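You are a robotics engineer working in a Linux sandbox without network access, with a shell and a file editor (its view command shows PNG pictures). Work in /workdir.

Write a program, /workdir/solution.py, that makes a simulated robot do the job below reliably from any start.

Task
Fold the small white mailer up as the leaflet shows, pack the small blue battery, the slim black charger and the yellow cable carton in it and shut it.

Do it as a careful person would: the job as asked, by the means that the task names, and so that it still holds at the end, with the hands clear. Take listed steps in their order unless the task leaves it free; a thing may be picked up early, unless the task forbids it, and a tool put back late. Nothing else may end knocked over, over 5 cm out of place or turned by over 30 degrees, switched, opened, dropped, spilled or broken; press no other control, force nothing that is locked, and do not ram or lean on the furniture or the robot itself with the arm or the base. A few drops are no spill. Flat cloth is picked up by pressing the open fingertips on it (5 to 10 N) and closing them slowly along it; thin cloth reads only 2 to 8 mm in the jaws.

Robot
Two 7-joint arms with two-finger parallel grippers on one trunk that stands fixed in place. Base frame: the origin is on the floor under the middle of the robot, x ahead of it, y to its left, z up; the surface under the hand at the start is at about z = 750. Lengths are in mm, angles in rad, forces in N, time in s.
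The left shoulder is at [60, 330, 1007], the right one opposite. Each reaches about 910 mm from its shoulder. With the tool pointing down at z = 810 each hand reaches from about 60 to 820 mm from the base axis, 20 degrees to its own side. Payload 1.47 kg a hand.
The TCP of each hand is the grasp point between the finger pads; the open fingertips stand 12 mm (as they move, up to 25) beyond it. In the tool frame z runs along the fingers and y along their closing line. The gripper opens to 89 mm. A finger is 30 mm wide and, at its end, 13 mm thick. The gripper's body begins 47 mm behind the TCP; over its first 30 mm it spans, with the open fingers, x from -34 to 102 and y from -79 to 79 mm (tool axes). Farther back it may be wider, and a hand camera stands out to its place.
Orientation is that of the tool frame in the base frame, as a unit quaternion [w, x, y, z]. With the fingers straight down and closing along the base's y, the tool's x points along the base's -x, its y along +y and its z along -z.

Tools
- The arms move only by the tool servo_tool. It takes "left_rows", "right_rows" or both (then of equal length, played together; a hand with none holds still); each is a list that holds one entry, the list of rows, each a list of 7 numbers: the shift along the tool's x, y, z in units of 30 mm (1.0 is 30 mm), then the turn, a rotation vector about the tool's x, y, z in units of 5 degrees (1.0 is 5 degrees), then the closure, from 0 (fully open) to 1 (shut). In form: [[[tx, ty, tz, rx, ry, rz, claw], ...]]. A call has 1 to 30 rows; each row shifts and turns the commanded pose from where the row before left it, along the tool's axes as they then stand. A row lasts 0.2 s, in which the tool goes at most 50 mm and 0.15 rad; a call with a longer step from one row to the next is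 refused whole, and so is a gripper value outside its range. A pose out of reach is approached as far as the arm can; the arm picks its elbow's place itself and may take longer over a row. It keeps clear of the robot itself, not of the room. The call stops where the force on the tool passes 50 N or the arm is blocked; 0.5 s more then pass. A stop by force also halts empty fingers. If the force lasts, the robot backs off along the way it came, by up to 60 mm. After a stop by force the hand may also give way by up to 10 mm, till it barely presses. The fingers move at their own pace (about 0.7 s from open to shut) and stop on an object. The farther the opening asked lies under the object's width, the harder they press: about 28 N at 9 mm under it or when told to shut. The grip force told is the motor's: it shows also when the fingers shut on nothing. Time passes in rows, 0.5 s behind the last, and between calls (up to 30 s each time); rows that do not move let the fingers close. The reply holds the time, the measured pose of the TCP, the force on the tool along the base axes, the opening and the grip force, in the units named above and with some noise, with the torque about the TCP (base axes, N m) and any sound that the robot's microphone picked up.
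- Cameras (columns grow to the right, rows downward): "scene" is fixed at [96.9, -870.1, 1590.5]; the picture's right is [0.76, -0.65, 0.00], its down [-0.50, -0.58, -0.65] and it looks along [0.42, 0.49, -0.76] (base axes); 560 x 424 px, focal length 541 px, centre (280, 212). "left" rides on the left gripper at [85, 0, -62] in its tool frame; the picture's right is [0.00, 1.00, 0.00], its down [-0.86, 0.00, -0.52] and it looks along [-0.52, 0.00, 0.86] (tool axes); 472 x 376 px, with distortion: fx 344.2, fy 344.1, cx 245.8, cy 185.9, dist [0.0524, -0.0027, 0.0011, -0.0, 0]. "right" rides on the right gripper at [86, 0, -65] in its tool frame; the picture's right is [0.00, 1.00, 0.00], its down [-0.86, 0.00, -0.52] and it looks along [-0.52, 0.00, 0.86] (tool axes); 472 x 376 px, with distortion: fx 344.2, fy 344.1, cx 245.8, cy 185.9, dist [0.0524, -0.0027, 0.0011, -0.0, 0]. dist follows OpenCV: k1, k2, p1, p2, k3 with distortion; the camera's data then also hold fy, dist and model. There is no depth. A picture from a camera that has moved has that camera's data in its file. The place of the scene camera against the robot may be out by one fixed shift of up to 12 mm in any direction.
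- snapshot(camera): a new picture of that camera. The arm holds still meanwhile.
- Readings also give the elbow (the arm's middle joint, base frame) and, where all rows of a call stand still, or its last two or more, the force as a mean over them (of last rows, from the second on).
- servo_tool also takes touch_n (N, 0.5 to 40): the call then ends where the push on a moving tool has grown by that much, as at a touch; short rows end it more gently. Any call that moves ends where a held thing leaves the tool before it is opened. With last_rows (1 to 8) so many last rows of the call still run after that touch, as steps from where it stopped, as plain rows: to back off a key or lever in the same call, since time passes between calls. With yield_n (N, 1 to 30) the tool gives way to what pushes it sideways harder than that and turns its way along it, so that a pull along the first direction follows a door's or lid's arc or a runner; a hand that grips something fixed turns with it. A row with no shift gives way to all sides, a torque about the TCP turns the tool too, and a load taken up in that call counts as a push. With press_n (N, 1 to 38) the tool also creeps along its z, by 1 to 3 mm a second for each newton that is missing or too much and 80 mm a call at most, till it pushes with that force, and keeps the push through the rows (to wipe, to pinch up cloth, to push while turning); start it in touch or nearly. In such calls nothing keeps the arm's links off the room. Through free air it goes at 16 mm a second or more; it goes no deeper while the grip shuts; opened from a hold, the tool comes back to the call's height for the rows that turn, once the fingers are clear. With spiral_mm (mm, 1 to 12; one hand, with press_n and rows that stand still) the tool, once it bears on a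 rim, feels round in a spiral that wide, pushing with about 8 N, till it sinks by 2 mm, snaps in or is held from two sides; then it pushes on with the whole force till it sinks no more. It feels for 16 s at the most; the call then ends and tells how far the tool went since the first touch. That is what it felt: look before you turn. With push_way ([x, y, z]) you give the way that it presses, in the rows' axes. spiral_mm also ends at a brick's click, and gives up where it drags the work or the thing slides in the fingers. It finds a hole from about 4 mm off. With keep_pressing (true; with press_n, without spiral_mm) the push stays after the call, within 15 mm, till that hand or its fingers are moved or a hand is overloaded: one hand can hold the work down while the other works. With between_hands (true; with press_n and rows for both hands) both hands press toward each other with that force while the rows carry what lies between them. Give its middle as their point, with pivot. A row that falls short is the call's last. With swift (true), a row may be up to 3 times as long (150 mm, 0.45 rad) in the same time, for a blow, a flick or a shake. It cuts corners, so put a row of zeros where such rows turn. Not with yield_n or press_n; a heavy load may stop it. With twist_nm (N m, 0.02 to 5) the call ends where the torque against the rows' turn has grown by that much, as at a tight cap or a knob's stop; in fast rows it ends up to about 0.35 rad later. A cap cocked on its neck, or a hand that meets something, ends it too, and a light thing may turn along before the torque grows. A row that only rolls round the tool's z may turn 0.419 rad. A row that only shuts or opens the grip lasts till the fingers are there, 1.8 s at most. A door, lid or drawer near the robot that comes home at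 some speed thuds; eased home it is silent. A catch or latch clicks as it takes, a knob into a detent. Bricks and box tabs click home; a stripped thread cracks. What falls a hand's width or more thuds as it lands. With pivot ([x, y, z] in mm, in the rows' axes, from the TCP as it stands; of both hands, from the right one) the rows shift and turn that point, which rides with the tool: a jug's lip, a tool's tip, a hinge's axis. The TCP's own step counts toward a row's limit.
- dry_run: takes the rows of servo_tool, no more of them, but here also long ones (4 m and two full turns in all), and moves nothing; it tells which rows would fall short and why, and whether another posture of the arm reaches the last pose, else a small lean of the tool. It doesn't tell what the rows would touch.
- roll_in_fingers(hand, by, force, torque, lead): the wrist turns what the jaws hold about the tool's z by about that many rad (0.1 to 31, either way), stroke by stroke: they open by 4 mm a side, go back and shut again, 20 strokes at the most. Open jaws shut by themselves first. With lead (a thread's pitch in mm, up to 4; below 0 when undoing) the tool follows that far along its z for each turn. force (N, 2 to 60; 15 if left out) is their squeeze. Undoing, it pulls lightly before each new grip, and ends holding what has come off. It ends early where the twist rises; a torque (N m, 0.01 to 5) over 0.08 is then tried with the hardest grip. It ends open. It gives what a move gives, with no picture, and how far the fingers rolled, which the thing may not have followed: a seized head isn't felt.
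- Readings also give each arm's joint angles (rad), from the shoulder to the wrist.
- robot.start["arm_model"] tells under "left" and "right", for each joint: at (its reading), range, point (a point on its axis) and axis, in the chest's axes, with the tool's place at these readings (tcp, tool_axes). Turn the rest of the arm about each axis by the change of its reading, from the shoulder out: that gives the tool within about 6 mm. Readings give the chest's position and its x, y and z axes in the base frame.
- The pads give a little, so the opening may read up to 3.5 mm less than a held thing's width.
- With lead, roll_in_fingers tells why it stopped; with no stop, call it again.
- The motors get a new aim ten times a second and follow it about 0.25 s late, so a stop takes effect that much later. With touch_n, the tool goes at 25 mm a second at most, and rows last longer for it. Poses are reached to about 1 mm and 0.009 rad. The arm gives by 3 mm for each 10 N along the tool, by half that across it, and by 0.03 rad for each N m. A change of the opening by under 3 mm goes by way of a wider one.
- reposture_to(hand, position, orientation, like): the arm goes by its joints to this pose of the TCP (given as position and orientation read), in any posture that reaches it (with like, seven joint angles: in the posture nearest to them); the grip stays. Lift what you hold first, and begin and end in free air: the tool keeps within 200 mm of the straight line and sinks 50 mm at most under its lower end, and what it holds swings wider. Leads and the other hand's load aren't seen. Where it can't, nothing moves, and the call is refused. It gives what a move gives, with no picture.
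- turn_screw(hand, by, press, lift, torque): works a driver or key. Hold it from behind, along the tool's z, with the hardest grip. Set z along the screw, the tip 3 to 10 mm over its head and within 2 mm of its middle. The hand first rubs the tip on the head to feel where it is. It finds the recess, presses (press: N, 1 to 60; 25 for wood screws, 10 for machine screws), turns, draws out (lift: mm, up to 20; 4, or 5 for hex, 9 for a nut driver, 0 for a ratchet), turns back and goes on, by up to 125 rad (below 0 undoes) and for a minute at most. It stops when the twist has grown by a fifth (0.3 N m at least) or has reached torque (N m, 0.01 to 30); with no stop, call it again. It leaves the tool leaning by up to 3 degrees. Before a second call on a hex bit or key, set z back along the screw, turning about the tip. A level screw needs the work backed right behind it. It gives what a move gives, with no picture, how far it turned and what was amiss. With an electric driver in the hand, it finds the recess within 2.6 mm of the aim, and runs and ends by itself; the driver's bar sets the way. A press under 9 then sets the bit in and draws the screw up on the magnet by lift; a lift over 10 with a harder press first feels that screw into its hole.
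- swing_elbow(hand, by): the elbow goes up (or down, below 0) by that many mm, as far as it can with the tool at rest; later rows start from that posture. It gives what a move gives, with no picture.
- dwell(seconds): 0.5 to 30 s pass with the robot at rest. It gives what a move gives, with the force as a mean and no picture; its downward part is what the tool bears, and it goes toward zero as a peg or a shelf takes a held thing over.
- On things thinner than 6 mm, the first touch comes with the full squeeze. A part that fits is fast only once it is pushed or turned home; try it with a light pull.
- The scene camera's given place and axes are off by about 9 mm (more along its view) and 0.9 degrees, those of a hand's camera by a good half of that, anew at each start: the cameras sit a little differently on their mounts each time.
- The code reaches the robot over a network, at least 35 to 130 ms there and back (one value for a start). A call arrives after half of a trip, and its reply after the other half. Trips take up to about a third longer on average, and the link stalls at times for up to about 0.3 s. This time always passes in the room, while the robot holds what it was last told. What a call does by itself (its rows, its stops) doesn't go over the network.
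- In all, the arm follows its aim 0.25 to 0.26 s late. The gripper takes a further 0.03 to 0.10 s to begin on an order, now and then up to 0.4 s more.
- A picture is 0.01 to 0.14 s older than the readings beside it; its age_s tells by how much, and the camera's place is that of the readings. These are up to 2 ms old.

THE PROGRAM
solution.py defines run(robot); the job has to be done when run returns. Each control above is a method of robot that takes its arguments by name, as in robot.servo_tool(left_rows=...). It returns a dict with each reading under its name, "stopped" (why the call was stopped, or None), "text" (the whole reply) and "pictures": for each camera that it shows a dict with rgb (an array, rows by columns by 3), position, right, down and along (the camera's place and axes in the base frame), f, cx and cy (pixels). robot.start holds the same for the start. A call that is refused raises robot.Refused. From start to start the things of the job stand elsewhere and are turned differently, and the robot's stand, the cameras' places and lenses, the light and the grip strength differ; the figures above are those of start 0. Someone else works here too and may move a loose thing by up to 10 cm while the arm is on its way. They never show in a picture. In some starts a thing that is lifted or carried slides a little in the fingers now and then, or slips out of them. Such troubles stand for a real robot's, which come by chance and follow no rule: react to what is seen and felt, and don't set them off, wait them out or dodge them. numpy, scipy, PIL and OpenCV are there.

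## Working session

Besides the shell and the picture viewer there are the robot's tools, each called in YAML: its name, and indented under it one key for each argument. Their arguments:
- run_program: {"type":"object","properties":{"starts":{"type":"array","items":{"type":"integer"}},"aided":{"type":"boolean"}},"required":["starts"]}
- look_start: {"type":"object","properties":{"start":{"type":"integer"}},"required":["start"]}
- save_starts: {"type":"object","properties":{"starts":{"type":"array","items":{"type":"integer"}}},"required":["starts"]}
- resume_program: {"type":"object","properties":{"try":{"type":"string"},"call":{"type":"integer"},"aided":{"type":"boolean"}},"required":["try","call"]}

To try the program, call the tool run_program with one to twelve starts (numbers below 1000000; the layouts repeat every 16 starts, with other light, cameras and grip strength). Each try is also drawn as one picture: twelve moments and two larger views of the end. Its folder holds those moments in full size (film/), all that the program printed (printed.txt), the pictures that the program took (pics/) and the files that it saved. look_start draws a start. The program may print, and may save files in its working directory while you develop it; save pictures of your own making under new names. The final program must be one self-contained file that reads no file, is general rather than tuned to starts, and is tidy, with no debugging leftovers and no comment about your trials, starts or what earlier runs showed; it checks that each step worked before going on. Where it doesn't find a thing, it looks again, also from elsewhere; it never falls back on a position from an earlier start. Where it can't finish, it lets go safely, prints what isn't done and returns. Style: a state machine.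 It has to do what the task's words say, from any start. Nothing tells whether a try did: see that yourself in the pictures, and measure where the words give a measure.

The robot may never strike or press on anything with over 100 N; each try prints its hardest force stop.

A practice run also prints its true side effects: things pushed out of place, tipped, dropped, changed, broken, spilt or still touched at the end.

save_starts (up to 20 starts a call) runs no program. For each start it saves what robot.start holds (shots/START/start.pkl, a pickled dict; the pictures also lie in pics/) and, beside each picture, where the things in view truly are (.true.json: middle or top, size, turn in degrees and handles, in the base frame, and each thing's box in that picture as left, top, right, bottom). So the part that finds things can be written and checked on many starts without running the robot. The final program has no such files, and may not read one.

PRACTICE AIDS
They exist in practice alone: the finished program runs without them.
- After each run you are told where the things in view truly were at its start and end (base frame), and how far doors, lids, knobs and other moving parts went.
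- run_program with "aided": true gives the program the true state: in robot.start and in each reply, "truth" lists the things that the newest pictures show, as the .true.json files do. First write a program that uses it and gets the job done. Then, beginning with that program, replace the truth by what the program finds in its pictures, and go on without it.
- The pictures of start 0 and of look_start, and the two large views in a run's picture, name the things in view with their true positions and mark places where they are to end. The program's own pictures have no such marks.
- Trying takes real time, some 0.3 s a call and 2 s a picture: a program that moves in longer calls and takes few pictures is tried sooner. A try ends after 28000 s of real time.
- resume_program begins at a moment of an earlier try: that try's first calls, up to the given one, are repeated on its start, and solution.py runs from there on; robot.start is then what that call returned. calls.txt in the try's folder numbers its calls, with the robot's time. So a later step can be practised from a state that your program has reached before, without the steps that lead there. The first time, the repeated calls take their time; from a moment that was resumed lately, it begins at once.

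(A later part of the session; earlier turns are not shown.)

```bash
cd /workdir; cut -c1-220 runs/053_start8/log.txt; echo; cut -c1-220 runs/054_start8/log.txt; cat dev/geo.py dev/mock.py
```

```text
[0] start t=100.8 l: (-250.8 -5.9 59.9) F(-0.3 0.4 0.5) w0.0 r: (50.6 -51.1 8.5) F(-0.9 1.0 12.6) w2.8 fw=89 rfe=-11 liw=1 bw=84 rbe=-17 lwt=-1 l=1 lfe=-11 M=[0. 0. 2.] y-90 t0
[2] leaned t=103.0 l: (-250.8 -6.0 60.0) F(0.4 0.1 0.0) w0.0 r: (50.5 -51.8 8.3) F(2.3 -5.1 21.4) w2.8 fw=86 rfe=-11 liw=1 bw=83 rbe=-17 lwt=-1 l=1 lfe=-11 M=[0. 0. 2.] y-90 t0
   swing left [  72.  392. 1297.]
   ELBOW [64.8, 447.9, 1281.6]
   swing left [  58.  402. 1297.]
   ELBOW [52.4, 449.6, 1280.0]
   swing left [  48.  408. 1291.]
   ELBOW [47.2, 447.2, 1281.3]
   swing left [  38.  391. 1299.]
   swing left [  40.  379. 1300.]
[13] behind t=114.5 l: (-117.4 -93.6 24.7) F(0.9 -0.5 0.5) w0.0 r: (50.0 -51.4 7.9) F(3.3 -1.8 18.7) w2.8 lfe=-11 fw=86 rfe=-11 lwt=-1 bw=83 rbe=-17 M=[0. 0. 2.] y-90 t0
[14] ear 48 t=116.1 l: (-113.4 -37.5 26.7) F(-1.1 -0.3 -0.1) w0.0 r: (49.9 -51.3 7.7) F(1.8 -1.6 18.7) w3.0 lfe=50 fw=86 rfe=-11 lwt=-1 lbe=-17 bw=83 rbe=-17 M=[0. 1. 2.] y-90 t0
[15] ear 96 t=117.7 l: (-89.5 -18.4 27.2) F(-0.8 -1.3 0.1) w0.0 r: (49.9 -51.3 7.7) F(1.5 -1.3 17.7) w3.0 lfe=97 fw=86 rfe=-11 lwt=-1 lbe=-17 bw=83 rbe=-17 M=[0. 1. 2.] y-90 t0
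[16] ear 152 t=119.3 l: (-66.0 -30.4 26.4) F(-0.4 1.6 1.8) w0.0 r: (49.9 -51.3 7.6) F(3.1 -1.1 17.8) w2.8 lfe=155 fw=86 rfe=-11 lwt=-1 lbe=-17 bw=83 rbe=-17 M=[0. 1. 2.] y-90 t0
[17] ear 174 t=120.9 l: (-62.3 -34.5 27.2) F(-1.4 1.2 -0.7) w0.0 r: (49.9 -51.6 7.6) F(2.3 -1.6 18.0) w3.0 lfe=172 fw=86 rfe=-11 lwt=-1 lbe=-17 bw=83 rbe=-17 M=[0. 0. 2.] y-90 t0
[18] rest t=123.1 l: (-144.2 -20.8 27.7) F(-0.3 0.4 0.0) w0.0 r: (49.8 -51.6 7.5) F(3.1 -1.6 17.3) w3.0 lwt=-1 fw=86 rfe=-11 lfe=89 lbe=-17 bw=83 rbe=-17 M=[-1.  0.  2.] y-89 t0
[20] behind t=124.9 l: (-118.5 90.9 27.1) F(-0.6 -0.4 -0.1) w0.0 r: (49.8 -51.5 7.4) F(2.3 -0.9 18.6) w3.0 lbe=-17 fw=86 rfe=-11 lwt=-1 bw=83 rbe=-17 lfe=89 M=[-1.  0.  2.] y-90 t0
[21] ear 48 t=126.5 l: (-118.9 37.6 26.1) F(-6.0 6.3 1.4) w0.0 r: (50.0 -52.3 7.4) F(3.2 -1.4 16.3) w3.0 lbe=28 fw=86 rfe=-11 low=-1 lfe=89 bw=97 rbe=-17 M=[-2. -2.  2.] y-88 t1
[22] ear 96 t=128.2 l: (-88.1 15.3 22.9) F(-1.0 -0.1 0.0) w0.0 r: (52.7 -53.1 6.1) F(4.5 -4.8 18.4) w2.9 lbe=92 fw=86 lfe=89 lwt=1 rfe=-11 row=1 bw=91 rbe=-17 M=[ 3. -2.  2.] y-90 t0
[23] ear 152 t=129.9 l: (-60.2 31.7 23.3) F(-0.6 -0.2 0.0) w0.0 r: (52.5 -52.8 6.1) F(5.8 -5.0 21.2) w3.0 lbe=146 fw=86 rfe=-11 lfe=89 lwt=1 row=1 bw=74 l=1 M=[ 3. -1.  2.] y-90 t0
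[24] ear 174 t=131.5 l: (-51.7 47.2 24.8) F(-1.7 -4.6 0.9) w0.0 r: (52.0 -50.8 6.0) F(3.9 -1.5 17.5) w3.0 lbe=172 fw=86 rfe=-11 lfe=89 bw=66 lwt=1 row=1 l=1 M=[4. 3. 2.] y-92 t0
[25] rest t=133.5 l: (-143.7 17.2 24.2) F(0.8 -0.7 0.2) w0.0 r: (51.6 -51.6 5.8) F(2.9 -0.2 15.2) w3.0 lwt=1 fw=86 rfe=-11 lbe=90 row=1 lfe=89 bw=67 rbe=-15 M=[2. 1. 2.] y-90 t0
[26] stood t=136.5 l: (-111.5 54.9 105.3) F(-0.7 0.6 -0.6) w0.0 r: (51.5 -51.7 5.8) F(4.2 -1.1 15.3) w2.8 llw=8 fw=86 rfe=-11 row=1 lbe=90 bw=93 rbe=-15 lwt=1 lfe=89 M=[ 2. -0.  2.] y-90 t1
[27] rest t=138.3 l: (-168.7 88.3 104.7) F(0.9 -0.0 -0.3) w0.0 r: (51.4 -51.7 5.8) F(2.4 -0.5 15.0) w2.8 fw=86 rfe=-11 row=1 llw=1 bw=88 rbe=-15 lfe=89 lbe=90 lwt=1 M=[ 2. -0.  2.] y-90 t0
[28] aloft t=141.4 l: (-252.4 -18.9 18.9) F(-0.9 -0.3 -0.5) w0.0 r: (54.2 -50.9 17.1) F(-0.2 0.2 0.5) w2.8 fw=85 rfe=-11 row=7 rwt=2 bw=85 rbe=-15 lwt=1 lfe=89 riw=1 l=1 M=[ 4.  1. 20.] y-90 t10
[29] under t=142.4 l: (-206.0 -17.1 18.0) F(0.5 0.3 0.8) w0.0 r: (54.0 -50.7 17.1) F(-0.4 -1.0 0.5) w2.8 fw=85 rfe=-11 lwt=1 row=7 rwt=2 bw=85 rbe=-15 lfe=89 riw=1 M=[ 4.  1. 21.] y-90 t10
[30] lifted t=144.0 l: (-195.4 -17.8 43.3) F(-0.2 0.9 -1.0) w0.0 r: (52.3 -50.7 10.5) F(-0.1 -0.5 0.6) w2.8 liw=6 fw=83 rfe=-11 lwt=7 row=1 low=22 rwt=1 bw=84 rbe=-15 lfe=89 lbe=90 riw=1 M=[2. 1. 4.] y-90 t3
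[31] held t=145.2 l: (-199.0 -15.2 43.3) F(-0.7 -0.4 -0.9) w0.0 r: (50.5 -51.8 5.8) F(1.6 -0.7 4.2) w3.1 liw=6 fw=86 rfe=-11 lwt=7 row=1 low=23 rwt=1 bw=84 rbe=-15 lfe=89 lbe=90 riw=1 M=[1. 0. 2.] y-90 t0
[32] raised t=147.5 l: (-91.1 -19.6 96.4) F(-0.2 -1.2 -0.1) w0.0 r: (50.6 -51.9 5.9) F(0.1 -0.1 5.2) w2.6 liw=6 fw=86 lwt=6 rfe=-11 lfe=89 low=89 llw=1 row=1 lbe=90 rwt=1 bw=84 rbe=-15 M=[ 1. -1.  2.] y-90 t0
[33] turned t=151.5 l: (-97.4 -11.8 96.4) F(-0.9 0.2 0.6) w0.0 r: (50.6 -51.9 5.8) F(1.1 -0.3 5.6) w2.6 liw=4 fw=86 rfe=-11 lwt=4 llw=1 low=90 row=1 lfe=89 lbe=90 rwt=1 bw=84 rbe=-15 M=[ 1. -1.  2.] y-90 t0
[34] opened t=154.4 l: (-78.1 -19.5 73.5) F(-1.2 0.0 1.1) w47.9 r: (50.7 -51.7 5.8) F(1.4 -1.0 6.3) w2.6 lwt=53 liw=10 fw=86 rfe=-11 lfe=90 low=90 lbe=90 llw=1 row=1 rwt=1 bw=84 l=1 M=[ 1. -1.  1.] y-90 t0
[35] over t=155.8 l: (-69.9 -17.1 58.4) F(-1.1 -0.6 1.1) w47.4 r: (50.7 -51.7 5.8) F(1.4 -1.0 5.9) w2.6 lwt=83 liw=9 lfe=90 low=90 fw=86 rfe=-11 lbe=90 llw=1 row=1 bw=84 l=1 rwt=1 M=[ 1. -1.  1.] y-90 t0
[36] over t=157.4 l: (-66.1 -13.0 41.2) F(1.2 0.5 1.9) w48.1 r: (50.7 -51.7 5.7) F(1.4 -0.9 6.5) w2.6 lwt=92 liw=26 low=90 lfe=90 fw=86 rfe=-11 lbe=90 row=1 llw=1 bw=84 l=1 rwt=1 M=[ 1. -1.  1.] y-90 t0
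[37] over t=159.7 l: (-79.3 -12.7 23.9) F(3.1 -0.3 2.1) w22.6 r: (50.2 -52.0 5.7) F(-3.1 0.4 3.8) w2.6 liw=69 lwt=94 low=89 lfe=89 lbe=89 fw=86 rfe=-11 row=1 llw=1 bw=84 rwt=1 l=1 M=[ 1. -1.  1.] y-89 t0
[38] squeezed t=160.7 l: (-80.7 -12.2 24.1) F(4.0 -1.4 4.2) w20.1 r: (49.5 -51.7 5.3) F(-3.2 0.7 2.1) w2.6 liw=78 lwt=87 low=89 lfe=89 lbe=89 fw=86 rfe=-11 row=1 llw=1 bw=84 rwt=1 rbe=-15 M=[-0. -1.  1.] y-90 t0
[39] squeezed t=162.6 l: (-84.4 -11.5 24.9) F(-0.1 -1.8 6.6) w9.2 r: (49.9 -51.6 5.5) F(-2.1 1.1 2.4) w3.2 liw=110 lwt=70 low=90 lfe=90 lbe=90 fw=86 rfe=-11 row=1 llw=1 bw=84 rwt=1 rbe=-15 M=[1. 0. 1.] y-90 t0
[40] opened t=164.9 l: (-81.4 -10.6 23.9) F(-0.9 0.5 0.2) w34.3 r: (50.8 -52.0 5.4) F(-1.0 -0.4 3.7) w2.8 liw=104 low=90 lwt=75 lfe=89 lbe=89 fw=86 rfe=-11 row=1 llw=1 bw=84 rwt=1 rbe=-15 M=[ 1. -1.  1.] y-90 t0
[41] clear t=166.3 l: (-80.9 -9.7 133.1) F(0.4 -0.4 0.4) w34.3 r: (50.9 -52.0 5.4) F(-1.3 -0.1 4.0) w2.8 fw=86 rfe=-11 llw=1 row=1 lwt=75 l=1 tf=1 rwt=1 bw=84 liw=104 low=90 rbe=-15 M=[ 1. -1.  2.] y-90 t0

[0] start t=164.9 l: (-81.9 -10.6 133.7) F(-0.4 0.3 0.5) w33.9 r: (49.5 -51.6 5.8) F(-0.4 -0.5 5.8) w2.8 fw=86 rfe=-11 llw=1 row=1 l=1 tf=1 rwt=1 bw=84 rbe=-15 lfe=89 lbe=90 riw=1 M=[0. 0. 2.] y-90 t0
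[1] over t=166.1 l: (-83.9 -11.5 75.5) F(0.5 0.2 -0.3) w0.1 r: (49.5 -51.6 6.0) F(0.2 -0.0 8.3) w2.8 fw=86 rfe=-11 lfe=89 llw=1 lbe=90 row=1 low=6 l=1 lwt=43 rwt=1 bw=84 M=[0. 0. 2.] y-90 t0
[2] press t=167.1 l: (-84.5 -11.5 72.5) F(0.1 0.1 0.1) w0.1 r: (49.5 -51.6 5.8) F(-0.7 -0.2 7.2) w2.8 fw=86 rfe=-11 lfe=89 llw=1 lbe=90 row=1 low=6 lwt=43 l=1 rwt=1 bw=84 M=[0. 0. 2.] y-90 t0
lbow: [96.9, -311.9, 1306.2] | left joints allow a turn about the tool's z of: [0.524, -6.109] | chest position: [-0.3, -0.0, 1007.0] | chest axes: [[1.0, 0.0, 0.0001], [0.0, 1.0, 0.0], [-0.0001, 0.0, 1.0]]
[3] press t=168.1 l: (-84.7 -11.7 70.4) F(0.4 -0.6 -1.1) w0.1 r: (49.5 -51.6 5.8) F(0.3 0.3 6.7) w2.8 fw=86 rfe=-11 lfe=89 lbe=90 llw=1 row=1 low=6 lwt=43 l=1 rwt=1 bw=84 M=[0. 0. 2.] y-90 t0

[4] press t=169.1 l: (-83.1 -11.9 67.5) F(-0.7 0.1 -0.3) w0.1 r: (49.5 -51.6 5.8) F(-0.5 -0.5 5.9) w2.8 fw=86 rfe=-11 lfe=89 lbe=90 llw=1 row=1 low=6 lwt=43 l=1 rwt=1 bw=84 M=[0. 0. 2.] y-90 t0

[5] press t=170.0 l: (-83.7 -10.7 65.1) F(0.1 0.7 0.1) w0.1 r: (49.6 -51.6 5.8) F(-0.7 -0.2 5.9) w2.8 fw=86 rfe=-11 lfe=89 lbe=90 llw=1 row=1 low=6 lwt=43 l=1 rwt=1 bw=84 M=[0. 0. 2.] y-90 t0

[6] press t=171.0 l: (-84.8 -12.4 61.7) F(0.2 -0.2 0.3) w0.1 r: (49.5 -51.6 5.9) F(0.1 0.1 6.4) w2.8 fw=86 rfe=-11 lfe=89 lbe=90 llw=1 low=6 row=1 lwt=43 l=1 rwt=1 bw=84 M=[0. 0. 2.] y-90 t0

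[7] press t=172.0 l: (-84.1 -11.6 59.3) F(0.8 -0.0 0.3) w0.1 r: (49.5 -51.6 5.9) F(-0.8 -0.5 6.9) w2.8 fw=86 lfe=89 rfe=-11 lbe=90 llw=1 low=6 row=1 lwt=43 l=1 bw=84 rwt=1 M=[0. 0. 2.] y-90 t0

[8] press t=173.0 l: (-82.8 -10.7 57.8) F(-0.4 0.7 3.6) w0.1 r: (49.6 -51.5 5.8) F(-0.1 0.6 6.3) w2.8 fw=86 lfe=91 rfe=-11 lbe=90 llw=1 low=6 row=1 lwt=43 l=1 bw=84 rwt=1 M=[0. 0. 1.] y-90 t0

[9] press t=174.0 l: (-82.8 -9.8 57.2) F(-0.4 -0.7 5.7) w0.1 r: (49.6 -51.5 5.8) F(-1.8 0.8 4.5) w2.8 fw=86 lfe=90 rfe=-11 lbe=90 llw=1 low=6 row=1 lwt=43 l=1 bw=84 rwt=1 M=[0. 0. 1.] y-90 t0

[10] up t=175.2 l: (-85.1 -11.3 91.3) F(0.7 0.4 -0.1) w0.1 r: (49.6 -51.6 5.8) F(0.2 0.1 6.2) w2.8 fw=86 rfe=-11 llw=1 lfe=87 row=1 lbe=90 l=1 low=6 rwt=1 bw=84 lwt=43 M=[0. 0. 2.] y-90 t0
[13] released t=187.2 l: (-109.8 -9.8 111.1) F(0.0 0.3 0.1) w44.7 r: (50.0 -60.1 90.1) F(0.1 -0.4 -0.3) w42.0 llw=1 fw=80 rfe=-11 lfe=87 lbe=89 lwt=42 low=6 bw=79 M=[0. 2. 1.] y-90 t0
   swing right [  70. -379. 1301.]
   swing right [  -6. -413. 1285.]
[19] look t=193.6 l: (-109.9 -9.8 111.1) F(0.1 -0.4 0.0) w44.7 r: (41.1 -5.4 109.2) F(-0.3 -0.4 0.0) w89.0 llw=1 lfe=87 fw=80 lbe=89 bw=79 rfe=-11 tf=1 lwt=42 low=6 M=[0. 2. 1.] y-90 t0
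import numpy as np, cv2, pickle, math
from scipy.spatial.transform import Rotation as Rot
X,Y,Z=np.eye(3)
def V(*a): return np.array(a,float)
def unit(v): v=np.asarray(v,float); return v/np.linalg.norm(v)
def rot(axis,deg): return Rot.from_rotvec(unit(axis)*math.radians(deg)).as_matrix()
def sind(a): return math.sin(math.radians(a))
def cosd(a): return math.cos(math.radians(a))
def tipz(claw): return float(np.interp(claw,[0,.125,.25,.375,.5,.625,.75,.875,1],[12.1,16.4,19.6,22.0,23.8,24.9,25.4,25.2,24.4]))
def hold(cam,lean_to=0,lean=0):
    """camera azimuth cam (deg from +u, ccw), hand leaning by lean towards azimuth lean_to"""
    x=V(cosd(cam),sind(cam),0); R=np.column_stack([x,np.cross(-Z,x),-Z])
    return rot(V(-sind(lean_to),cosd(lean_to),0),lean)@R
def at(point,R,claw=1.,off=(0,0,0)): return (V(*point)-R@(V(*off)+V(0,0,tipz(claw))),R,claw)
H=1.4
def panels():
    P={}
    P['base']=(None,None,None,[(-88.2,-51.6),(88.2,-51.6),(88.2,51.6),(-88.2,51.6)])
    P['fw']=('base',(0,-51.6),-X,[(-84.7,-51.6),(84.7,-51.6),(84.7,-114.4),(10.5,-114.4),(7,-106.5),(0,-104),(-7,-106.5),(-10.5,-114.4),(-84.7,-114.4)])
    P['bw']=('base',(0,51.6),X,[(-84.7,51.6),(84.7,51.6),(84.7,114.4),(-84.7,114.4)])
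    P['l']=('bw',(0,114.4),X,[(-77.3,114.4),(77.3,114.4),(77.3,214),(-77.3,214)])
    P['tf']=('l',(0,214),X,[(-72,214),(72,214),(72,250),(69,260),(62,266.5),(52,269),(-52,269),(-62,266.5),(-69,260),(-72,250)])
    for s,n in((1,'r'),(-1,'l')):
        m=lambda pts:[(s*a,b) for a,b in pts]
        P[n+'ow']=('base',(s*88.2,0),-s*Y,m([(88.2,-52),(151.3,-52),(151.3,52),(88.2,52)]))
        P[n+'wt']=(n+'ow',(s*151.3,0),-s*Y,m([(151.3,-48.5),(158.1,-48.5),(158.1,48.5),(151.3,48.5)]))
        P[n+'iw']=(n+'wt',(s*158.1,0),-s*Y,m([(158.1,-48.2),(217.7,-45.3),(217.7,-9),(221,-9),(221,9),(217.7,9),(217.7,45.3),(158.1,48.2)]))
        ear=[(84.7,54.3),(130,54.3),(132.5,57),(132.5,95.5),(107.5,110.3),(84.7,111.3)]
        P[n+'fe']=('fw',(s*84.7,0),-s*Y,m([(a,-b) for a,b in ear]))
        P[n+'be']=('bw',(s*84.7,0),-s*Y,m(ear))
        P[n+'lw']=('l',(s*77.3,0),-s*Y,m([(77.3,116.5),(88,118),(100,124),(112,134),(122,146),(130.5,159),(130.5,186.5),(77.3,205)]))
    return P
PAN=panels()
def frames(ang):
    T={}
    for n,(par,piv,ax,_) in PAN.items():
        if par is None: T[n]=(np.eye(3),np.zeros(3)); continue
        R0,t0=T[par]; R=rot(ax,ang.get(n,0)); c=V(*piv,H)
        T[n]=(R0@R,R0@(c-R@c)+t0)
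    return T
def _samples(poly,d=4):
    p=np.array(poly,float); out=[]
    for a,b in zip(p,np.roll(p,-1,0)):
        n=max(1,int(np.linalg.norm(b-a)/2.5)); out+= [a+(b-a)*k/n for k in range(n)]
    for x in np.arange(p[:,0].min(),p[:,0].max(),d):
        for y in np.arange(p[:,1].min(),p[:,1].max(),d):
            if cv2.pointPolygonTest(p.astype('f4'),(x,y),False)>0: out.append((x,y))
    o=np.array(out); return np.c_[o,np.full(len(o),H)]
SAM={n:_samples(v[3]) for n,v in PAN.items()}
def boxes(claw):
    w=44.45*(1-claw); t=tipz(claw); B=[]
    def add(n,lo,hi,R=np.eye(3),o=np.zeros(3)):
        lo,hi=np.minimum(lo,hi),np.maximum(lo,hi); B.append((n,o+R@(lo+hi)/2,R,(hi-lo)/2))
    for s in(1,-1):
        add('pad%+d'%s,V(-15,s*w,t-42),V(15,s*(w+8.3),t))
        add('back%+d'%s,V(-8,s*w,t-44),V(8,s*(w+13),t-8))
        add('link',V(-9,s*(w+2),t-72),V(9,s*(w+19),t-40))
        add('heel',V(-7,-8,-30),V(7,8,6),rot(X,s*38),V(0,s*(w+11),t-44))
        add('knuckle',V(-8,s*52,-92),V(8,s*80,-45))
    add('body',V(-34,-52,-150),V(34,52,-47))
    add('xbox',V(-56,-20,-135),V(-34,20,-80))
    C=np.column_stack([[0.856,0,0.517],[0,1,0],[-0.517,0,0.856]])
    add('cam',V(-16,-16,-30),V(16,16,2),C,V(85,0,-63))
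    add('arm',V(-6,-8,-45),V(6,8,45),rot(Y,48),V(65,0,-112))
    add('wrist',V(-45,-45,-290),V(45,45,-150))
    return B
def sdf(P,pose):
    p,R,claw=pose[:3]; L=(P-p)@R; out={}
    for n,c,S,h in boxes(claw):
        q=np.abs((L-c)@S)-h; d=np.linalg.norm(np.maximum(q,0),axis=1)+np.minimum(q.max(1),0)
        out[n]=min(out.get(n,1e9),d.min())
    return out
_g=np.array([(a,b,c) for a in np.linspace(-1,1,7) for b in np.linspace(-1,1,7) for c in np.linspace(-1,1,7) if max(abs(a),abs(b),abs(c))>.99])
def points(pose):
    p,R,claw=pose[:3]; return {n+str(i):(c+(_g*h)@S.T)@R.T+p for i,(n,c,S,h) in enumerate(boxes(claw))}
def handhand(a,b): return min(min(sdf(np.vstack(list(points(a).values())),b).values()),min(sdf(np.vstack(list(points(b).values())),a).values()))
def near(pose,ang,lim=12):
    T=frames(ang); out=[]
    for n,(R,t) in T.items():
        for k,d in sdf(SAM[n]@R.T+t,pose).items():
            if d-H<lim: out.append((round(d-H,1),n,k))
    for k,P in points(pose).items():
        if P[:,2].min()<lim: out.append((round(P[:,2].min(),1),'table',k))
    return sorted(out)
def show(out): return ' '.join(f'{n}/{k}:{d:.0f}' for d,n,k in out)
# ---- arm
AM=pickle.load(open('/workdir/shots/0/start.pkl','rb'))['arm_model']
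def fk(h,q):
    m=AM[h]; R=np.eye(3); t=np.zeros(3); ax=[];pt=[]
    for i in range(7):
        a,c=V(*m['axis'][i]),V(*m['point'][i]); ax.append(R@a); pt.append(R@c+t+V(0,0,1007))
        S=Rot.from_rotvec(unit(a)*(q[i]-m['at'][i])).as_matrix(); t=t+R@(c-S@c); R=R@S
    return R@V(*m['tcp'])+t+V(0,0,1007),R@np.array(m['tool_axes']).T,np.array(ax),np.array(pt)
def ik(h,p,R,q0,it=80,free7=True):
    q=np.array(q0,float); rg=np.array(AM[h]['range'])
    for _ in range(it):
        a,S,ax,pt=fk(h,q); e=np.r_[(p-a)/300,Rot.from_matrix(R@S.T).as_rotvec()]
        J=np.r_[np.cross(ax,a-pt).T/300,ax.T]; Ji=J.T@np.linalg.inv(J@J.T+1e-3*np.eye(6))
        g=np.zeros(7); g[2]=-0.2*q[2]
        d=Ji@e+(np.eye(7)-np.linalg.pinv(J)@J)@g; q+=d*min(1,0.3/max(abs(d).max(),1e-9))
        q[:6]=np.clip(q[:6],rg[:6,0],rg[:6,1])
    a,S,_,_=fk(h,q); q[6]=(q[6]+np.pi)%(2*np.pi)-np.pi
    return q,np.linalg.norm(p-a)+300*np.linalg.norm(Rot.from_matrix(R@S.T).as_rotvec())
Q0=[0.5,0,0,2.0,0,1.2,0]
def reach(h,pose,xb=450,yb=30,yaw=-90):
    F=rot(Z,yaw); return ik(h,V(xb,yb,750)+F@pose[0],F@pose[1],Q0)
def draw(ang,poses,az=-60,el=25,size=420,sc=1.1,c0=(0,0,90)):
    d=V(cosd(el)*cosd(az),cosd(el)*sind(az),sind(el)); r=unit(np.cross(Z,d)); up=np.cross(d,r)
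    im=np.full((size,size,3),(150,120,70),np.uint8); zb=np.full((size,size),-1e9); yy,xx=np.mgrid[:size,:size]
    def face(P,col):
        P=P-V(*c0); q=np.c_[size/2+sc*P@r,size/2-sc*P@up]; z=P@d
        A=np.c_[q,np.ones(len(q))]; k,_,rk,_=np.linalg.lstsq(A,z,rcond=None)
        m=np.zeros((size,size),'u1'); cv2.fillPoly(m,[np.round(q).astype('i4')],1); cv2.polylines(m,[np.round(q).astype('i4')],True,2)
        zz=np.clip(k[0]*xx+k[1]*yy+k[2],z.min(),z.max()); v=(m>0)&(zz>zb-0.3); zb[v]=zz[v]
        im[v&(m==1)]=col; im[v&(m==2)]=np.array(col)*0.5
    for n,(R,t) in frames(ang).items():
        P=np.c_[np.array(PAN[n][3]),np.full(len(PAN[n][3]),H)]@R.T+t; face(P,np.full(3,190+60*abs(R[:,2]@unit((.3,-.5,.8)))))
    for j,pose in enumerate(poses):
        p,R,claw=pose[:3]
        for n,c,S,h in boxes(claw):
            for a in range(3):
                for s in(1,-1):
                    P=np.array([np.roll([s,i,k],a) for i,k in((-1,-1),(-1,1),(1,1),(1,-1))])*h
                    face((P@S.T+c)@R.T+p,np.array([(90,120,220),(220,100,90)][j%2])*(0.6+0.13*a))
    return im
def save(n,ims,cols=4):
    ims=list(ims); ims+=[ims[0]*0]*(-len(ims)%cols)
    cv2.imwrite('/workdir/pics/'+n+'.png',np.vstack([np.hstack(ims[i:i+cols]) for i in range(0,len(ims),cols)])[:,:,::-1])
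"""kinematic replay of solution.py: clearances per call. usage: mock.py [start] [first call shown]"""
import sys,os,pickle,importlib.util; sys.path.insert(0,'/workdir/dev')
import numpy as np, geo
from geo import *
os.makedirs('/tmp/mock',exist_ok=True); os.chdir('/tmp/mock')
sp=importlib.util.spec_from_file_location('sol','/workdir/solution.py'); sol=importlib.util.module_from_spec(sp); sp.loader.exec_module(sol)
HS=('left','right')
class Fake:
    mock=True
    class Refused(Exception): pass
    def __init__(s,n):
        s.start=pickle.load(open(f'/workdir/shots/{n}/start.pkl','rb')); s.rec=[]; s.t=0
        s.start['truth']=[dict(name='small white mailer',centre=[484,35,751],yaw=-90,tilt=0)]
        s.P={h:(V(*s.start[h+'_position']),Rot.from_quat(np.roll(s.start[h+'_orientation'],-1)).as_matrix(),0.) for h in HS}
        s.q={h:np.array(s.start[h+'_joint angles']) for h in HS}; s.arm={h:sol.Arm(s.start['arm_model'][h],s.start['chest position']) for h in HS}
    def reply(s):
        r=dict(text='',stopped=None,clock=round(s.t,1),pictures={})
        for h in HS:
            p,R,c=s.P[h]; r.update({h+'_position':p,h+'_orientation':np.roll(Rot.from_matrix(R).as_quat(),1),h+'_width':88.9*(1-c),h+'_ft_force':[0,0,0],h+'_torque':[0,0,0],h+'_gripper_force':0,h+'_joint angles':s.q[h],h+'_elbow':s.arm[h].elbow(s.q[h])})
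        return r
    def snapshot(s,camera): return s.reply()
    def swing_elbow(s,hand,by):
        a=s.arm[hand]; q=s.q[hand]; s.t+=1.3
        for i in range(200):
            at,S,ax,pt=a.forward(q); J=np.r_[np.cross(ax,at-pt).T/300,ax.T]; nl=np.linalg.svd(J)[2][-1]*.02
            q1=max((q+nl,q-nl),key=lambda x:a.elbow(x)[2]); q1=a.follow(q1,*s.P[hand][:2])
            if a.elbow(q1)[2]<=a.elbow(q)[2]: break
            q=q1
        s.q[hand]=q; return s.reply()
    def dwell(s,seconds): return s.reply()
    def servo_tool(s,left_rows=None,right_rows=None,**kw):
        b=sol.BOT; rows=dict(left=left_rows,right=right_rows); n=len((left_rows or right_rows)[0]); seq=[]
        for i in range(n):
            info={}; hit=False
            for h in HS:
                if not rows[h]: continue
                w=rows[h][0][i]; p,R,c=s.P[h]
                lim=3 if kw.get('swift') else 1
                assert 30*np.linalg.norm(w[:3])<=50*lim and np.radians(5*np.linalg.norm(w[3:6]))<=.15*lim,('row too long',w)
                s.P[h]=(p+R@V(*w[:3])*30,R@Rot.from_rotvec(np.radians(V(*w[3:6])*5)).as_matrix(),w[6])
                q=s.arm[h].follow(s.q[h],*s.P[h][:2]); e=np.linalg.norm(s.arm[h].forward(q)[0]-s.P[h][0]); s.q[h]=q; info[h]=(q.copy(),e)
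                if 'touch_n' in kw: hit|=bool(near(b.loc(*s.P[h][:2])+(w[6],),b.card,0))
            seq.append((dict(s.P),info))
            if hit: break
        s.t+=.2*len(seq)+.6
        s.rec.append(dict(seq=seq,o=b.o.copy(),F=b.F.copy(),card=dict(b.card),tag=b.tag,t=s.t)); return s.reply()
def report(f,first=0,lim=5):
    for k,c in enumerate(f.rec):
        if k+1<first: continue
        nx=f.rec[min(k+1,len(f.rec)-1)]; hh=999; worst={}; j7={}; err=0; n=len(c['seq']); j4=9; lim_=set(); ey=0
        for i,(P,info) in enumerate(c['seq']):
            t=(i+1)/n; ang={a:c['card'].get(a,0)*(1-t)+nx['card'].get(a,0)*t for a in {*c['card'],*nx['card']}}
            L={h:(c['F'].T@(P[h][0]-c['o']),c['F'].T@P[h][1],P[h][2]) for h in HS}
            if np.linalg.norm(L['left'][0]-L['right'][0])<330: hh=min(hh,handhand(L['left'],L['right']))
            for h in HS:
                if h not in info and ang==c['card']: continue
                for d,a,g in near(L[h],ang,lim):
                    if P[h][2]>.99 and g[:3] in ('pad','bac','hee','lin') and a in ('fw','base','table','lfe','lbe','rfe','rbe'): continue
                    key=h[0]+':'+a+'/'+g.rstrip('0123456789+-'); worst[key]=min(worst.get(key,99),d)
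            for h,(q,e) in info.items():
                j7[h[0]]=max(j7.get(h[0],0),round(np.degrees(q[6])),key=abs); err=max(err,e); j4=min(j4,q[3]); rg=f.arm[h].m['range']; lim_.update({h[0]+str(i+1) for i in range(6) if not rg[i,0]+.1<q[i]<rg[i,1]-.1}); ey=max(ey,f.arm[h].elbow(q)[1])
        print(k+1,c['tag'],'t%.0f'%c['t'],'hh%.0f'%hh if hh<60 else '',*['%sj7=%d'%x for x in j7.items() if abs(x[1])>140],'REACH%.0f'%err if err>2 else '','LIM%s'%lim_ if lim_ else '','EY%.0f'%ey if ey>410 else '',*['%sj56=%d,%d'%(h[0],*np.degrees(q[4:6])) for h,(q,e) in info.items() if q[5]<.25],*['%s%.0f'%x for x in sorted(worst.items(),key=lambda x:x[1])[:6]])
def pics(f,calls,az=-60,el=25):
    ims=[]
    for k in calls:
        c=f.rec[k-1]; P=c['seq'][-1][0]; nx=f.rec[min(k,len(f.rec)-1)]
        ims.append(draw(nx['card'],[(c['F'].T@(P[h][0]-c['o']),c['F'].T@P[h][1],P[h][2]) for h in HS],az,el)); cv2.putText(ims[-1],str(k),(5,20),0,.7,(255,255,0),2)
    save('a',ims,min(4,len(ims)))
if __name__=='__main__':
    f=Fake(8); sol.run(f)
    for k in eval(os.environ.get('Q','[]')): [print(k,{h:np.degrees(q).round().astype(int).tolist() for h,(q,e) in info.items()}) for P,info in f.rec[k-1]['seq']]
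    report(f,int(sys.argv[1]) if len(sys.argv)>1 else 0)
    if len(sys.argv)>2: pics(f,eval(sys.argv[2]),*map(float,sys.argv[3:]))
```

View /workdir/runs/053_start8/film.png

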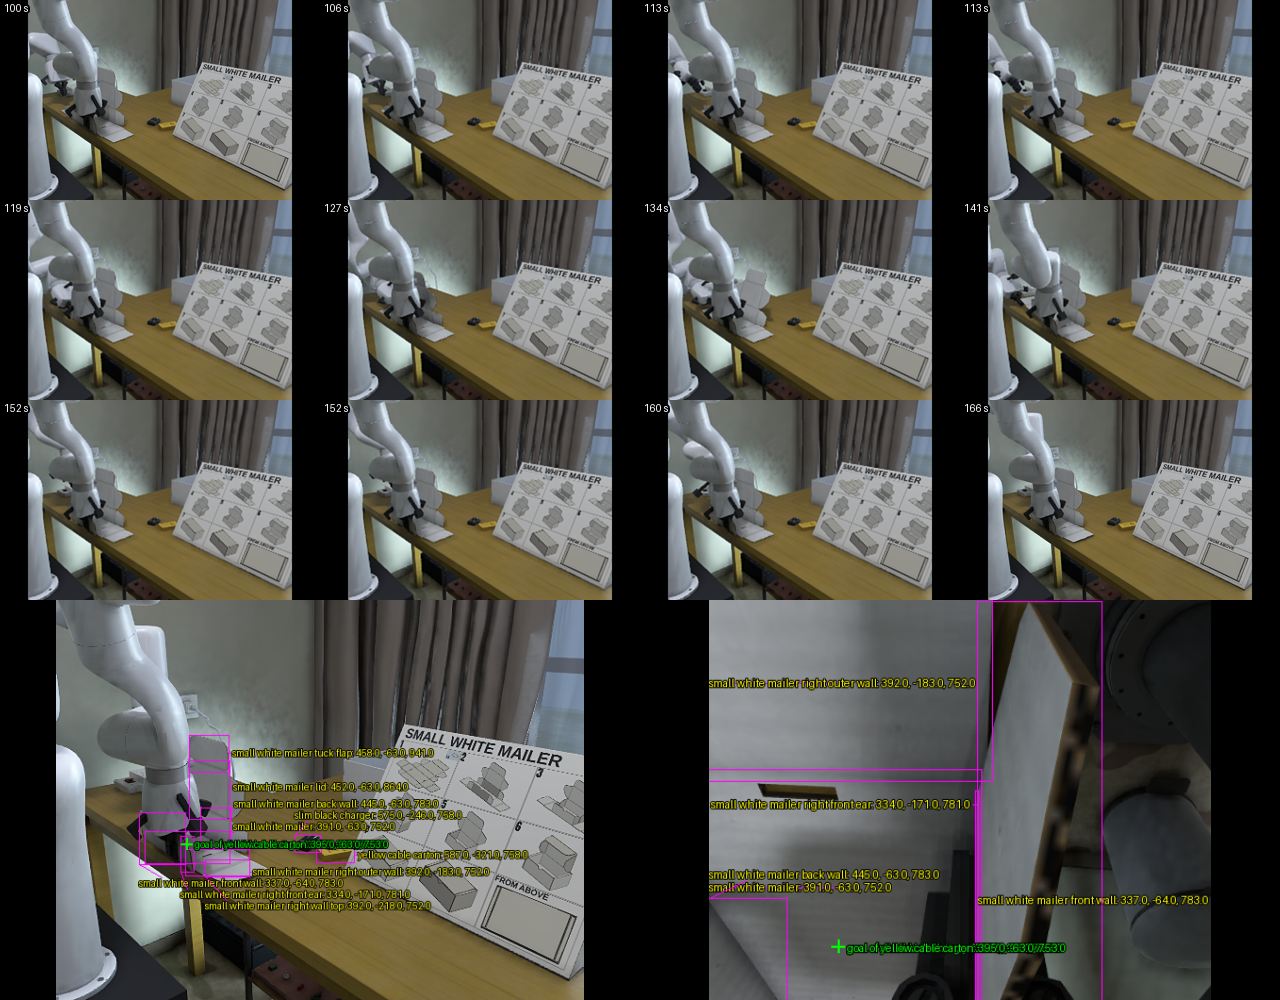

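```bash
cd /workdir; for r in 044 045 046 048 049 050 051 052; do echo == $r; grep -E "aloft|under|lifted|held|raised|scoop|up " runs/${r}_start8/log.txt | cut -c1-215 | tail -14; done
```

```text
== 044
[7] under t=129.8 l: (-209.8 -8.5 7.4) F(-0.5 -0.6 0.1) w0.0 r: (52.1 -56.3 15.0) F(0.9 -0.5 0.7) w2.7 liw=2 fw=90 rfe=-11 lwt=3 row=3 low=4 rwt=2 bw=71 rbe=-1 lfe=77 lbe=73 riw=1 M=[ 3. -5. 13.] y-90 t6
[8] lifted t=131.5 l: (-194.5 -8.9 38.0) F(-1.7 0.9 0.1) w0.0 r: (50.5 -55.5 11.4) F(0.7 -0.4 0.0) w2.7 liw=8 fw=88 rfe=-11 lwt=9 row=1 low=24 rwt=1 lfe=77 bw=71 rbe=-1 lbe=73 riw=1 M=[ 2. -4.  3.] y-90 t2
[11] raised t=135.7 l: (-95.5 -10.1 92.4) F(-0.6 0.3 -0.9) w0.0 r: (51.6 -56.4 7.7) F(-1.2 -1.8 15.5) w2.7 liw=5 lwt=11 fw=90 rfe=-11 low=84 lfe=89 row=1 lbe=87 rwt=1 bw=69 rbe=-1 M=[ 3. -5.  2.] y-90 t0
== 045
[45] under t=130.7 l: (-213.3 -7.5 8.2) F(-9.5 1.3 0.8) w0.0 r: (58.3 -52.9 11.1) F(8.7 -1.2 0.1) w2.8 liw=1 fw=90 rfe=-11 row=5 low=2 bw=82 rbe=-16 lfe=76 M=[ 7. -2.  9.] y-90 t5
[46] lifted t=132.4 l: (-194.9 -9.4 38.3) F(-1.1 -0.6 -0.7) w0.0 r: (53.6 -49.9 10.0) F(0.4 0.1 2.4) w2.8 liw=10 fw=89 rfe=-11 lwt=11 row=1 low=20 bw=82 lfe=77 rbe=-16 lbe=71 llw=1 M=[3. 1. 3.] y-90 t1
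[49] raised t=136.6 l: (-95.5 -9.8 93.4) F(-0.8 -0.9 0.4) w0.0 r: (51.1 -51.7 7.6) F(-1.3 1.4 13.3) w2.8 liw=5 lwt=13 fw=89 rfe=-11 low=85 lfe=89 row=1 llw=1 lbe=88 bw=75 rbe=-16 M=[0. 0. 2.] y-90 t0
== 046
[27] aloft t=168.1 l: (-87.0 7.2 60.9) F(-0.0 -0.5 -0.9) w3.0 r: (251.6 -9.6 18.3) F(-0.3 -0.5 0.3) w0.2 lfe=90 lbe=90 low=1 lwt=-1 llw=1 fw=93 bw=87 l=1 M=[-3.  1. 45.] y-90 t1
[28] under t=169.1 l: (-86.7 7.5 60.9) F(0.6 -0.5 -1.2) w3.0 r: (206.8 -10.4 15.5) F(-0.5 0.6 0.2) w0.2 lfe=90 lbe=90 low=1 lwt=-1 llw=1 fw=93 bw=87 l=1 M=[-2.  1. 44.] y-90 t1
[29] lifted t=170.7 l: (-85.0 8.4 19.5) F(-1.1 -0.5 1.7) w3.0 r: (197.2 -12.1 43.2) F(1.1 -0.1 -1.5) w0.2 lfe=90 lbe=90 riw=11 low=2 llw=1 fw=91 bw=86 row=15 l=1 M=[0. 2. 5.] y-90 t2
[31] held t=172.9 l: (-84.7 5.5 18.4) F(0.7 1.8 16.9) w3.0 r: (198.4 -14.1 43.3) F(0.4 0.1 -0.4) w0.2 lfe=89 lbe=89 riw=11 low=2 llw=1 fw=91 bw=86 row=16 l=1 M=[1. 0. 4.] y-90 t2
[32] raised t=175.2 l: (-84.4 5.4 18.0) F(2.2 1.4 14.0) w3.0 r: (96.5 -12.6 87.7) F(0.5 0.1 -0.2) w0.2 lfe=89 lbe=89 riw=9 low=1 rfe=83 rbe=75 row=22 llw=1 fw=91 M=[1. 0. 2.] y-90 t1
[35] raised t=180.4 l: (-84.5 5.3 17.7) F(2.8 1.7 13.0) w3.0 r: (97.7 -2.6 95.3) F(0.9 -0.3 -0.1) w0.2 lfe=89 lbe=89 low=1 rfe=79 rbe=75 llw=1 fw=91 bw=87 riw=1 M=[1. 0. 2.] y-90 t0
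== 048
[2] under t=127.6 l: (-205.3 -14.0 17.4) F(0.1 -0.3 0.4) w0.0 r: (55.4 -50.4 16.1) F(0.2 -0.3 0.1) w2.8 fw=90 rfe=-11 row=7 rwt=1 bw=82 rbe=-16 lfe=76 riw=1 l=1 M=[ 5.  1. 19.] y-90 t9
[3] lifted t=129.4 l: (-195.6 -10.4 40.3) F(0.2 0.3 -0.4) w0.0 r: (50.4 -51.0 10.5) F(0.3 0.1 0.2) w2.8 liw=6 fw=88 rfe=-11 row=1 low=21 rwt=1 bw=82 rbe=-16 lfe=76 lbe=71 riw=1 M=[-0.  0.  3.] y-90 t2
[5] held t=131.4 l: (-196.3 -10.7 40.4) F(0.3 0.2 -1.5) w0.0 r: (51.1 -51.6 7.9) F(-1.6 -1.8 18.5) w2.8 liw=7 fw=89 rfe=-11 row=1 low=21 rwt=1 bw=82 rbe=-16 lfe=77 lbe=71 riw=1 M=[1. 0. 2.] y-90 t0
[6] raised t=133.8 l: (-92.8 -9.7 83.9) F(-1.1 0.4 0.5) w0.0 r: (51.2 -51.5 7.6) F(-2.8 0.1 15.6) w2.8 liw=5 fw=89 rfe=-11 low=87 lfe=89 lbe=89 row=1 llw=1 rwt=1 bw=75 rbe=-16 riw=1 M=[1. 0. 2.] y-90 t0
[36] under t=183.9 l: (-57.0 -52.7 39.7) F(0.2 -0.4 2.2) w2.8 r: (205.9 -8.7 19.0) F(-0.4 0.1 0.4) w0.1 riw=1 lfe=79 fw=88 rwt=1 low=26 lbe=71 bw=76 liw=1 rfe=76 llw=1 M=[-1. -1. 18.] y-90 t10
[37] lifted t=185.6 l: (-50.2 -51.9 32.9) F(-1.3 -1.4 2.2) w2.8 r: (197.1 -11.7 43.0) F(1.6 0.4 -1.1) w0.1 riw=10 lfe=80 fw=88 rwt=12 low=26 lbe=71 row=20 bw=76 rfe=76 liw=1 rbe=71 llw=1 M=[2. 0. 2.] y-90 t1
[39] held t=187.7 l: (-50.8 -51.6 31.5) F(-6.4 -9.9 28.5) w2.8 r: (196.9 -11.4 43.2) F(0.6 -0.1 -1.4) w0.1 riw=10 lfe=80 fw=89 rwt=12 low=25 lbe=71 row=20 bw=76 rfe=77 liw=1 rbe=71 llw=1 M=[0. 1. 1.] y-90 t0
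[40] raised t=190.0 l: (-50.2 -50.6 31.1) F(-3.1 -5.5 22.7) w3.1 r: (95.4 -14.7 84.9) F(0.6 -1.1 -0.7) w0.1 lfe=80 riw=9 fw=90 rfe=76 rwt=106 rbe=71 row=15 low=22 lbe=71 bw=76 liw=1 llw=1 M=[1. 2. 1.] y-90 t0
== 049
[2] aloft t=127.9 l: (-254.4 -11.1 19.7) F(0.1 -0.2 1.0) w0.0 r: (54.8 -52.6 16.8) F(0.4 -1.3 0.5) w2.9 fw=83 rfe=-11 row=7 rwt=2 bw=82 rbe=-17 lfe=76 riw=1 l=1 M=[ 4. -1. 19.] y-90 t10
[3] under t=128.9 l: (-205.1 -11.1 16.8) F(0.7 -0.5 0.1) w0.0 r: (54.8 -52.4 17.2) F(0.8 0.1 -0.1) w2.9 fw=83 rfe=-11 row=7 rwt=2 bw=82 rbe=-17 lfe=76 riw=1 l=1 M=[ 4. -1. 20.] y-90 t10
[4] lifted t=130.5 l: (-195.5 -11.3 39.4) F(-1.0 -0.5 0.0) w0.0 r: (51.9 -51.8 11.5) F(0.8 -0.8 0.7) w2.9 liw=7 fw=81 rfe=-11 row=1 low=20 rwt=1 bw=82 lfe=76 rbe=-17 lbe=71 riw=1 M=[2. 0. 4.] y-90 t2
[5] held t=131.7 l: (-197.4 -10.2 39.2) F(0.3 -0.2 -1.2) w0.0 r: (51.1 -52.4 7.6) F(-1.0 0.3 7.9) w3.3 liw=6 fw=82 rfe=-11 row=1 low=21 rwt=1 bw=82 rbe=-17 lfe=76 lbe=71 riw=1 M=[ 1. -0.  2.] y-90 t0
[6] raised t=134.0 l: (-90.1 -9.6 84.0) F(-1.8 -0.4 0.0) w0.0 r: (51.5 -52.6 7.5) F(-0.6 -0.7 8.4) w2.9 liw=6 fw=82 rfe=-11 low=90 lfe=90 lbe=90 row=1 llw=1 rwt=1 bw=75 rbe=-17 l=1 M=[ 1. -0.  2.] y-90 t0
[36] aloft t=182.2 l: (-86.4 3.6 70.1) F(0.1 -0.4 -0.4) w3.1 r: (251.1 -12.5 15.8) F(0.1 -0.9 -0.4) w0.0 lfe=90 lbe=90 low=31 riw=1 liw=1 fw=83 llw=1 bw=76 rwt=1 l=1 rfe=74 M=[-2. -3. 43.] y-91 t1
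[37] under t=183.2 l: (-86.0 3.8 70.3) F(-0.4 -0.3 -1.6) w3.1 r: (205.4 -13.4 18.7) F(-0.2 0.6 -0.2) w0.0 lfe=90 riw=1 lbe=90 low=31 rwt=1 liw=1 fw=83 llw=1 bw=76 row=1 l=1 rfe=74 M=[-2. -2. 43.] y-91 t0
[38] lifted t=184.9 l: (-85.6 4.1 29.2) F(-0.8 -0.3 1.6) w3.1 r: (195.9 -9.5 42.8) F(0.6 0.6 -1.7) w0.0 lfe=90 riw=6 lbe=90 low=31 rwt=7 liw=1 fw=83 llw=1 row=21 bw=76 rfe=74 l=1 M=[ 0. -1.  4.] y-90 t1
[39] held t=186.1 l: (-84.7 5.5 28.7) F(0.3 -0.9 10.3) w3.1 r: (198.1 -8.3 42.9) F(0.8 0.6 -0.7) w0.0 lfe=88 riw=6 lbe=89 low=31 rwt=7 liw=1 llw=1 fw=83 row=20 bw=76 rfe=74 l=1 M=[ 2. -0.  4.] y-90 t2
[40] raised t=188.3 l: (-85.1 5.7 28.7) F(-0.3 -1.3 10.1) w3.1 r: (91.6 -11.9 87.5) F(0.6 0.5 0.6) w0.0 lfe=88 riw=6 rwt=8 lbe=88 low=31 row=90 rfe=90 rbe=90 liw=1 llw=1 fw=83 M=[ 2. -0.  3.] y-90 t1
[43] raised t=194.6 l: (-85.4 5.8 28.6) F(0.8 -1.0 10.1) w3.1 r: (98.6 -0.8 94.2) F(1.1 0.1 1.1) w0.0 riw=4 lfe=88 lbe=88 low=31 rwt=5 row=89 liw=1 rfe=89 rbe=89 llw=1 fw=84 M=[1. 1. 2.] y-89 t1
   ODD 53 ['stopped in row 6 (right hand): the held thing left the tool; the commanded pose is now the measured one'] 
== 050
== 051
   ODD 12 ['stopped in row 2 (right hand): the held thing left the tool; the commanded pose is now the measured one'] 
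   ODD 14 ['stopped in row 4 (right hand): the held thing left the tool; the commanded pose is now the measured one'] 
== 052
[28] aloft t=140.6 l: (-253.1 -19.0 18.6) F(-0.1 -0.4 -0.1) w0.0 r: (55.9 -51.0 16.5) F(0.3 -0.5 0.2) w2.6 fw=86 rfe=-11 row=6 bw=70 lwt=1 rbe=-13 lfe=88 riw=2 M=[ 6.  1. 21.] y-90 t9
[29] under t=141.6 l: (-206.5 -17.9 17.8) F(-0.5 0.6 0.4) w0.0 r: (55.9 -50.9 16.5) F(-0.5 -0.7 0.6) w2.6 fw=86 rfe=-11 lwt=1 row=6 bw=71 rbe=-13 lfe=88 riw=2 lbe=74 M=[ 6.  1. 21.] y-90 t9
[30] lifted t=143.4 l: (-195.7 -17.1 42.6) F(-0.2 -0.4 -0.8) w0.0 r: (54.2 -50.7 10.5) F(0.1 -0.4 1.7) w2.6 liw=7 fw=83 rfe=-11 lwt=8 row=1 low=21 bw=71 rbe=-13 lfe=88 lbe=74 riw=1 M=[4. 1. 4.] y-90 t3
[31] held t=144.4 l: (-201.8 -14.5 42.5) F(0.7 -0.5 -0.5) w0.0 r: (50.1 -51.5 5.7) F(-0.6 0.6 0.9) w3.4 liw=6 fw=86 rfe=-11 lwt=7 row=1 low=22 bw=71 rbe=-13 lfe=88 lbe=74 riw=1 M=[1. 1. 2.] y-90 t0
[32] raised t=146.6 l: (-92.1 -18.2 96.1) F(-0.2 1.2 -0.3) w0.0 r: (50.7 -51.6 5.6) F(2.3 -1.7 4.8) w2.6 liw=6 fw=86 lwt=6 rfe=-11 lfe=89 low=88 row=1 lbe=89 llw=13 bw=71 rbe=-13 M=[1. 1. 1.] y-90 t0
   ODD 37 ['stopped in row 6 (left hand): the held thing left the tool; the commanded pose is now the measured one'] 
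```

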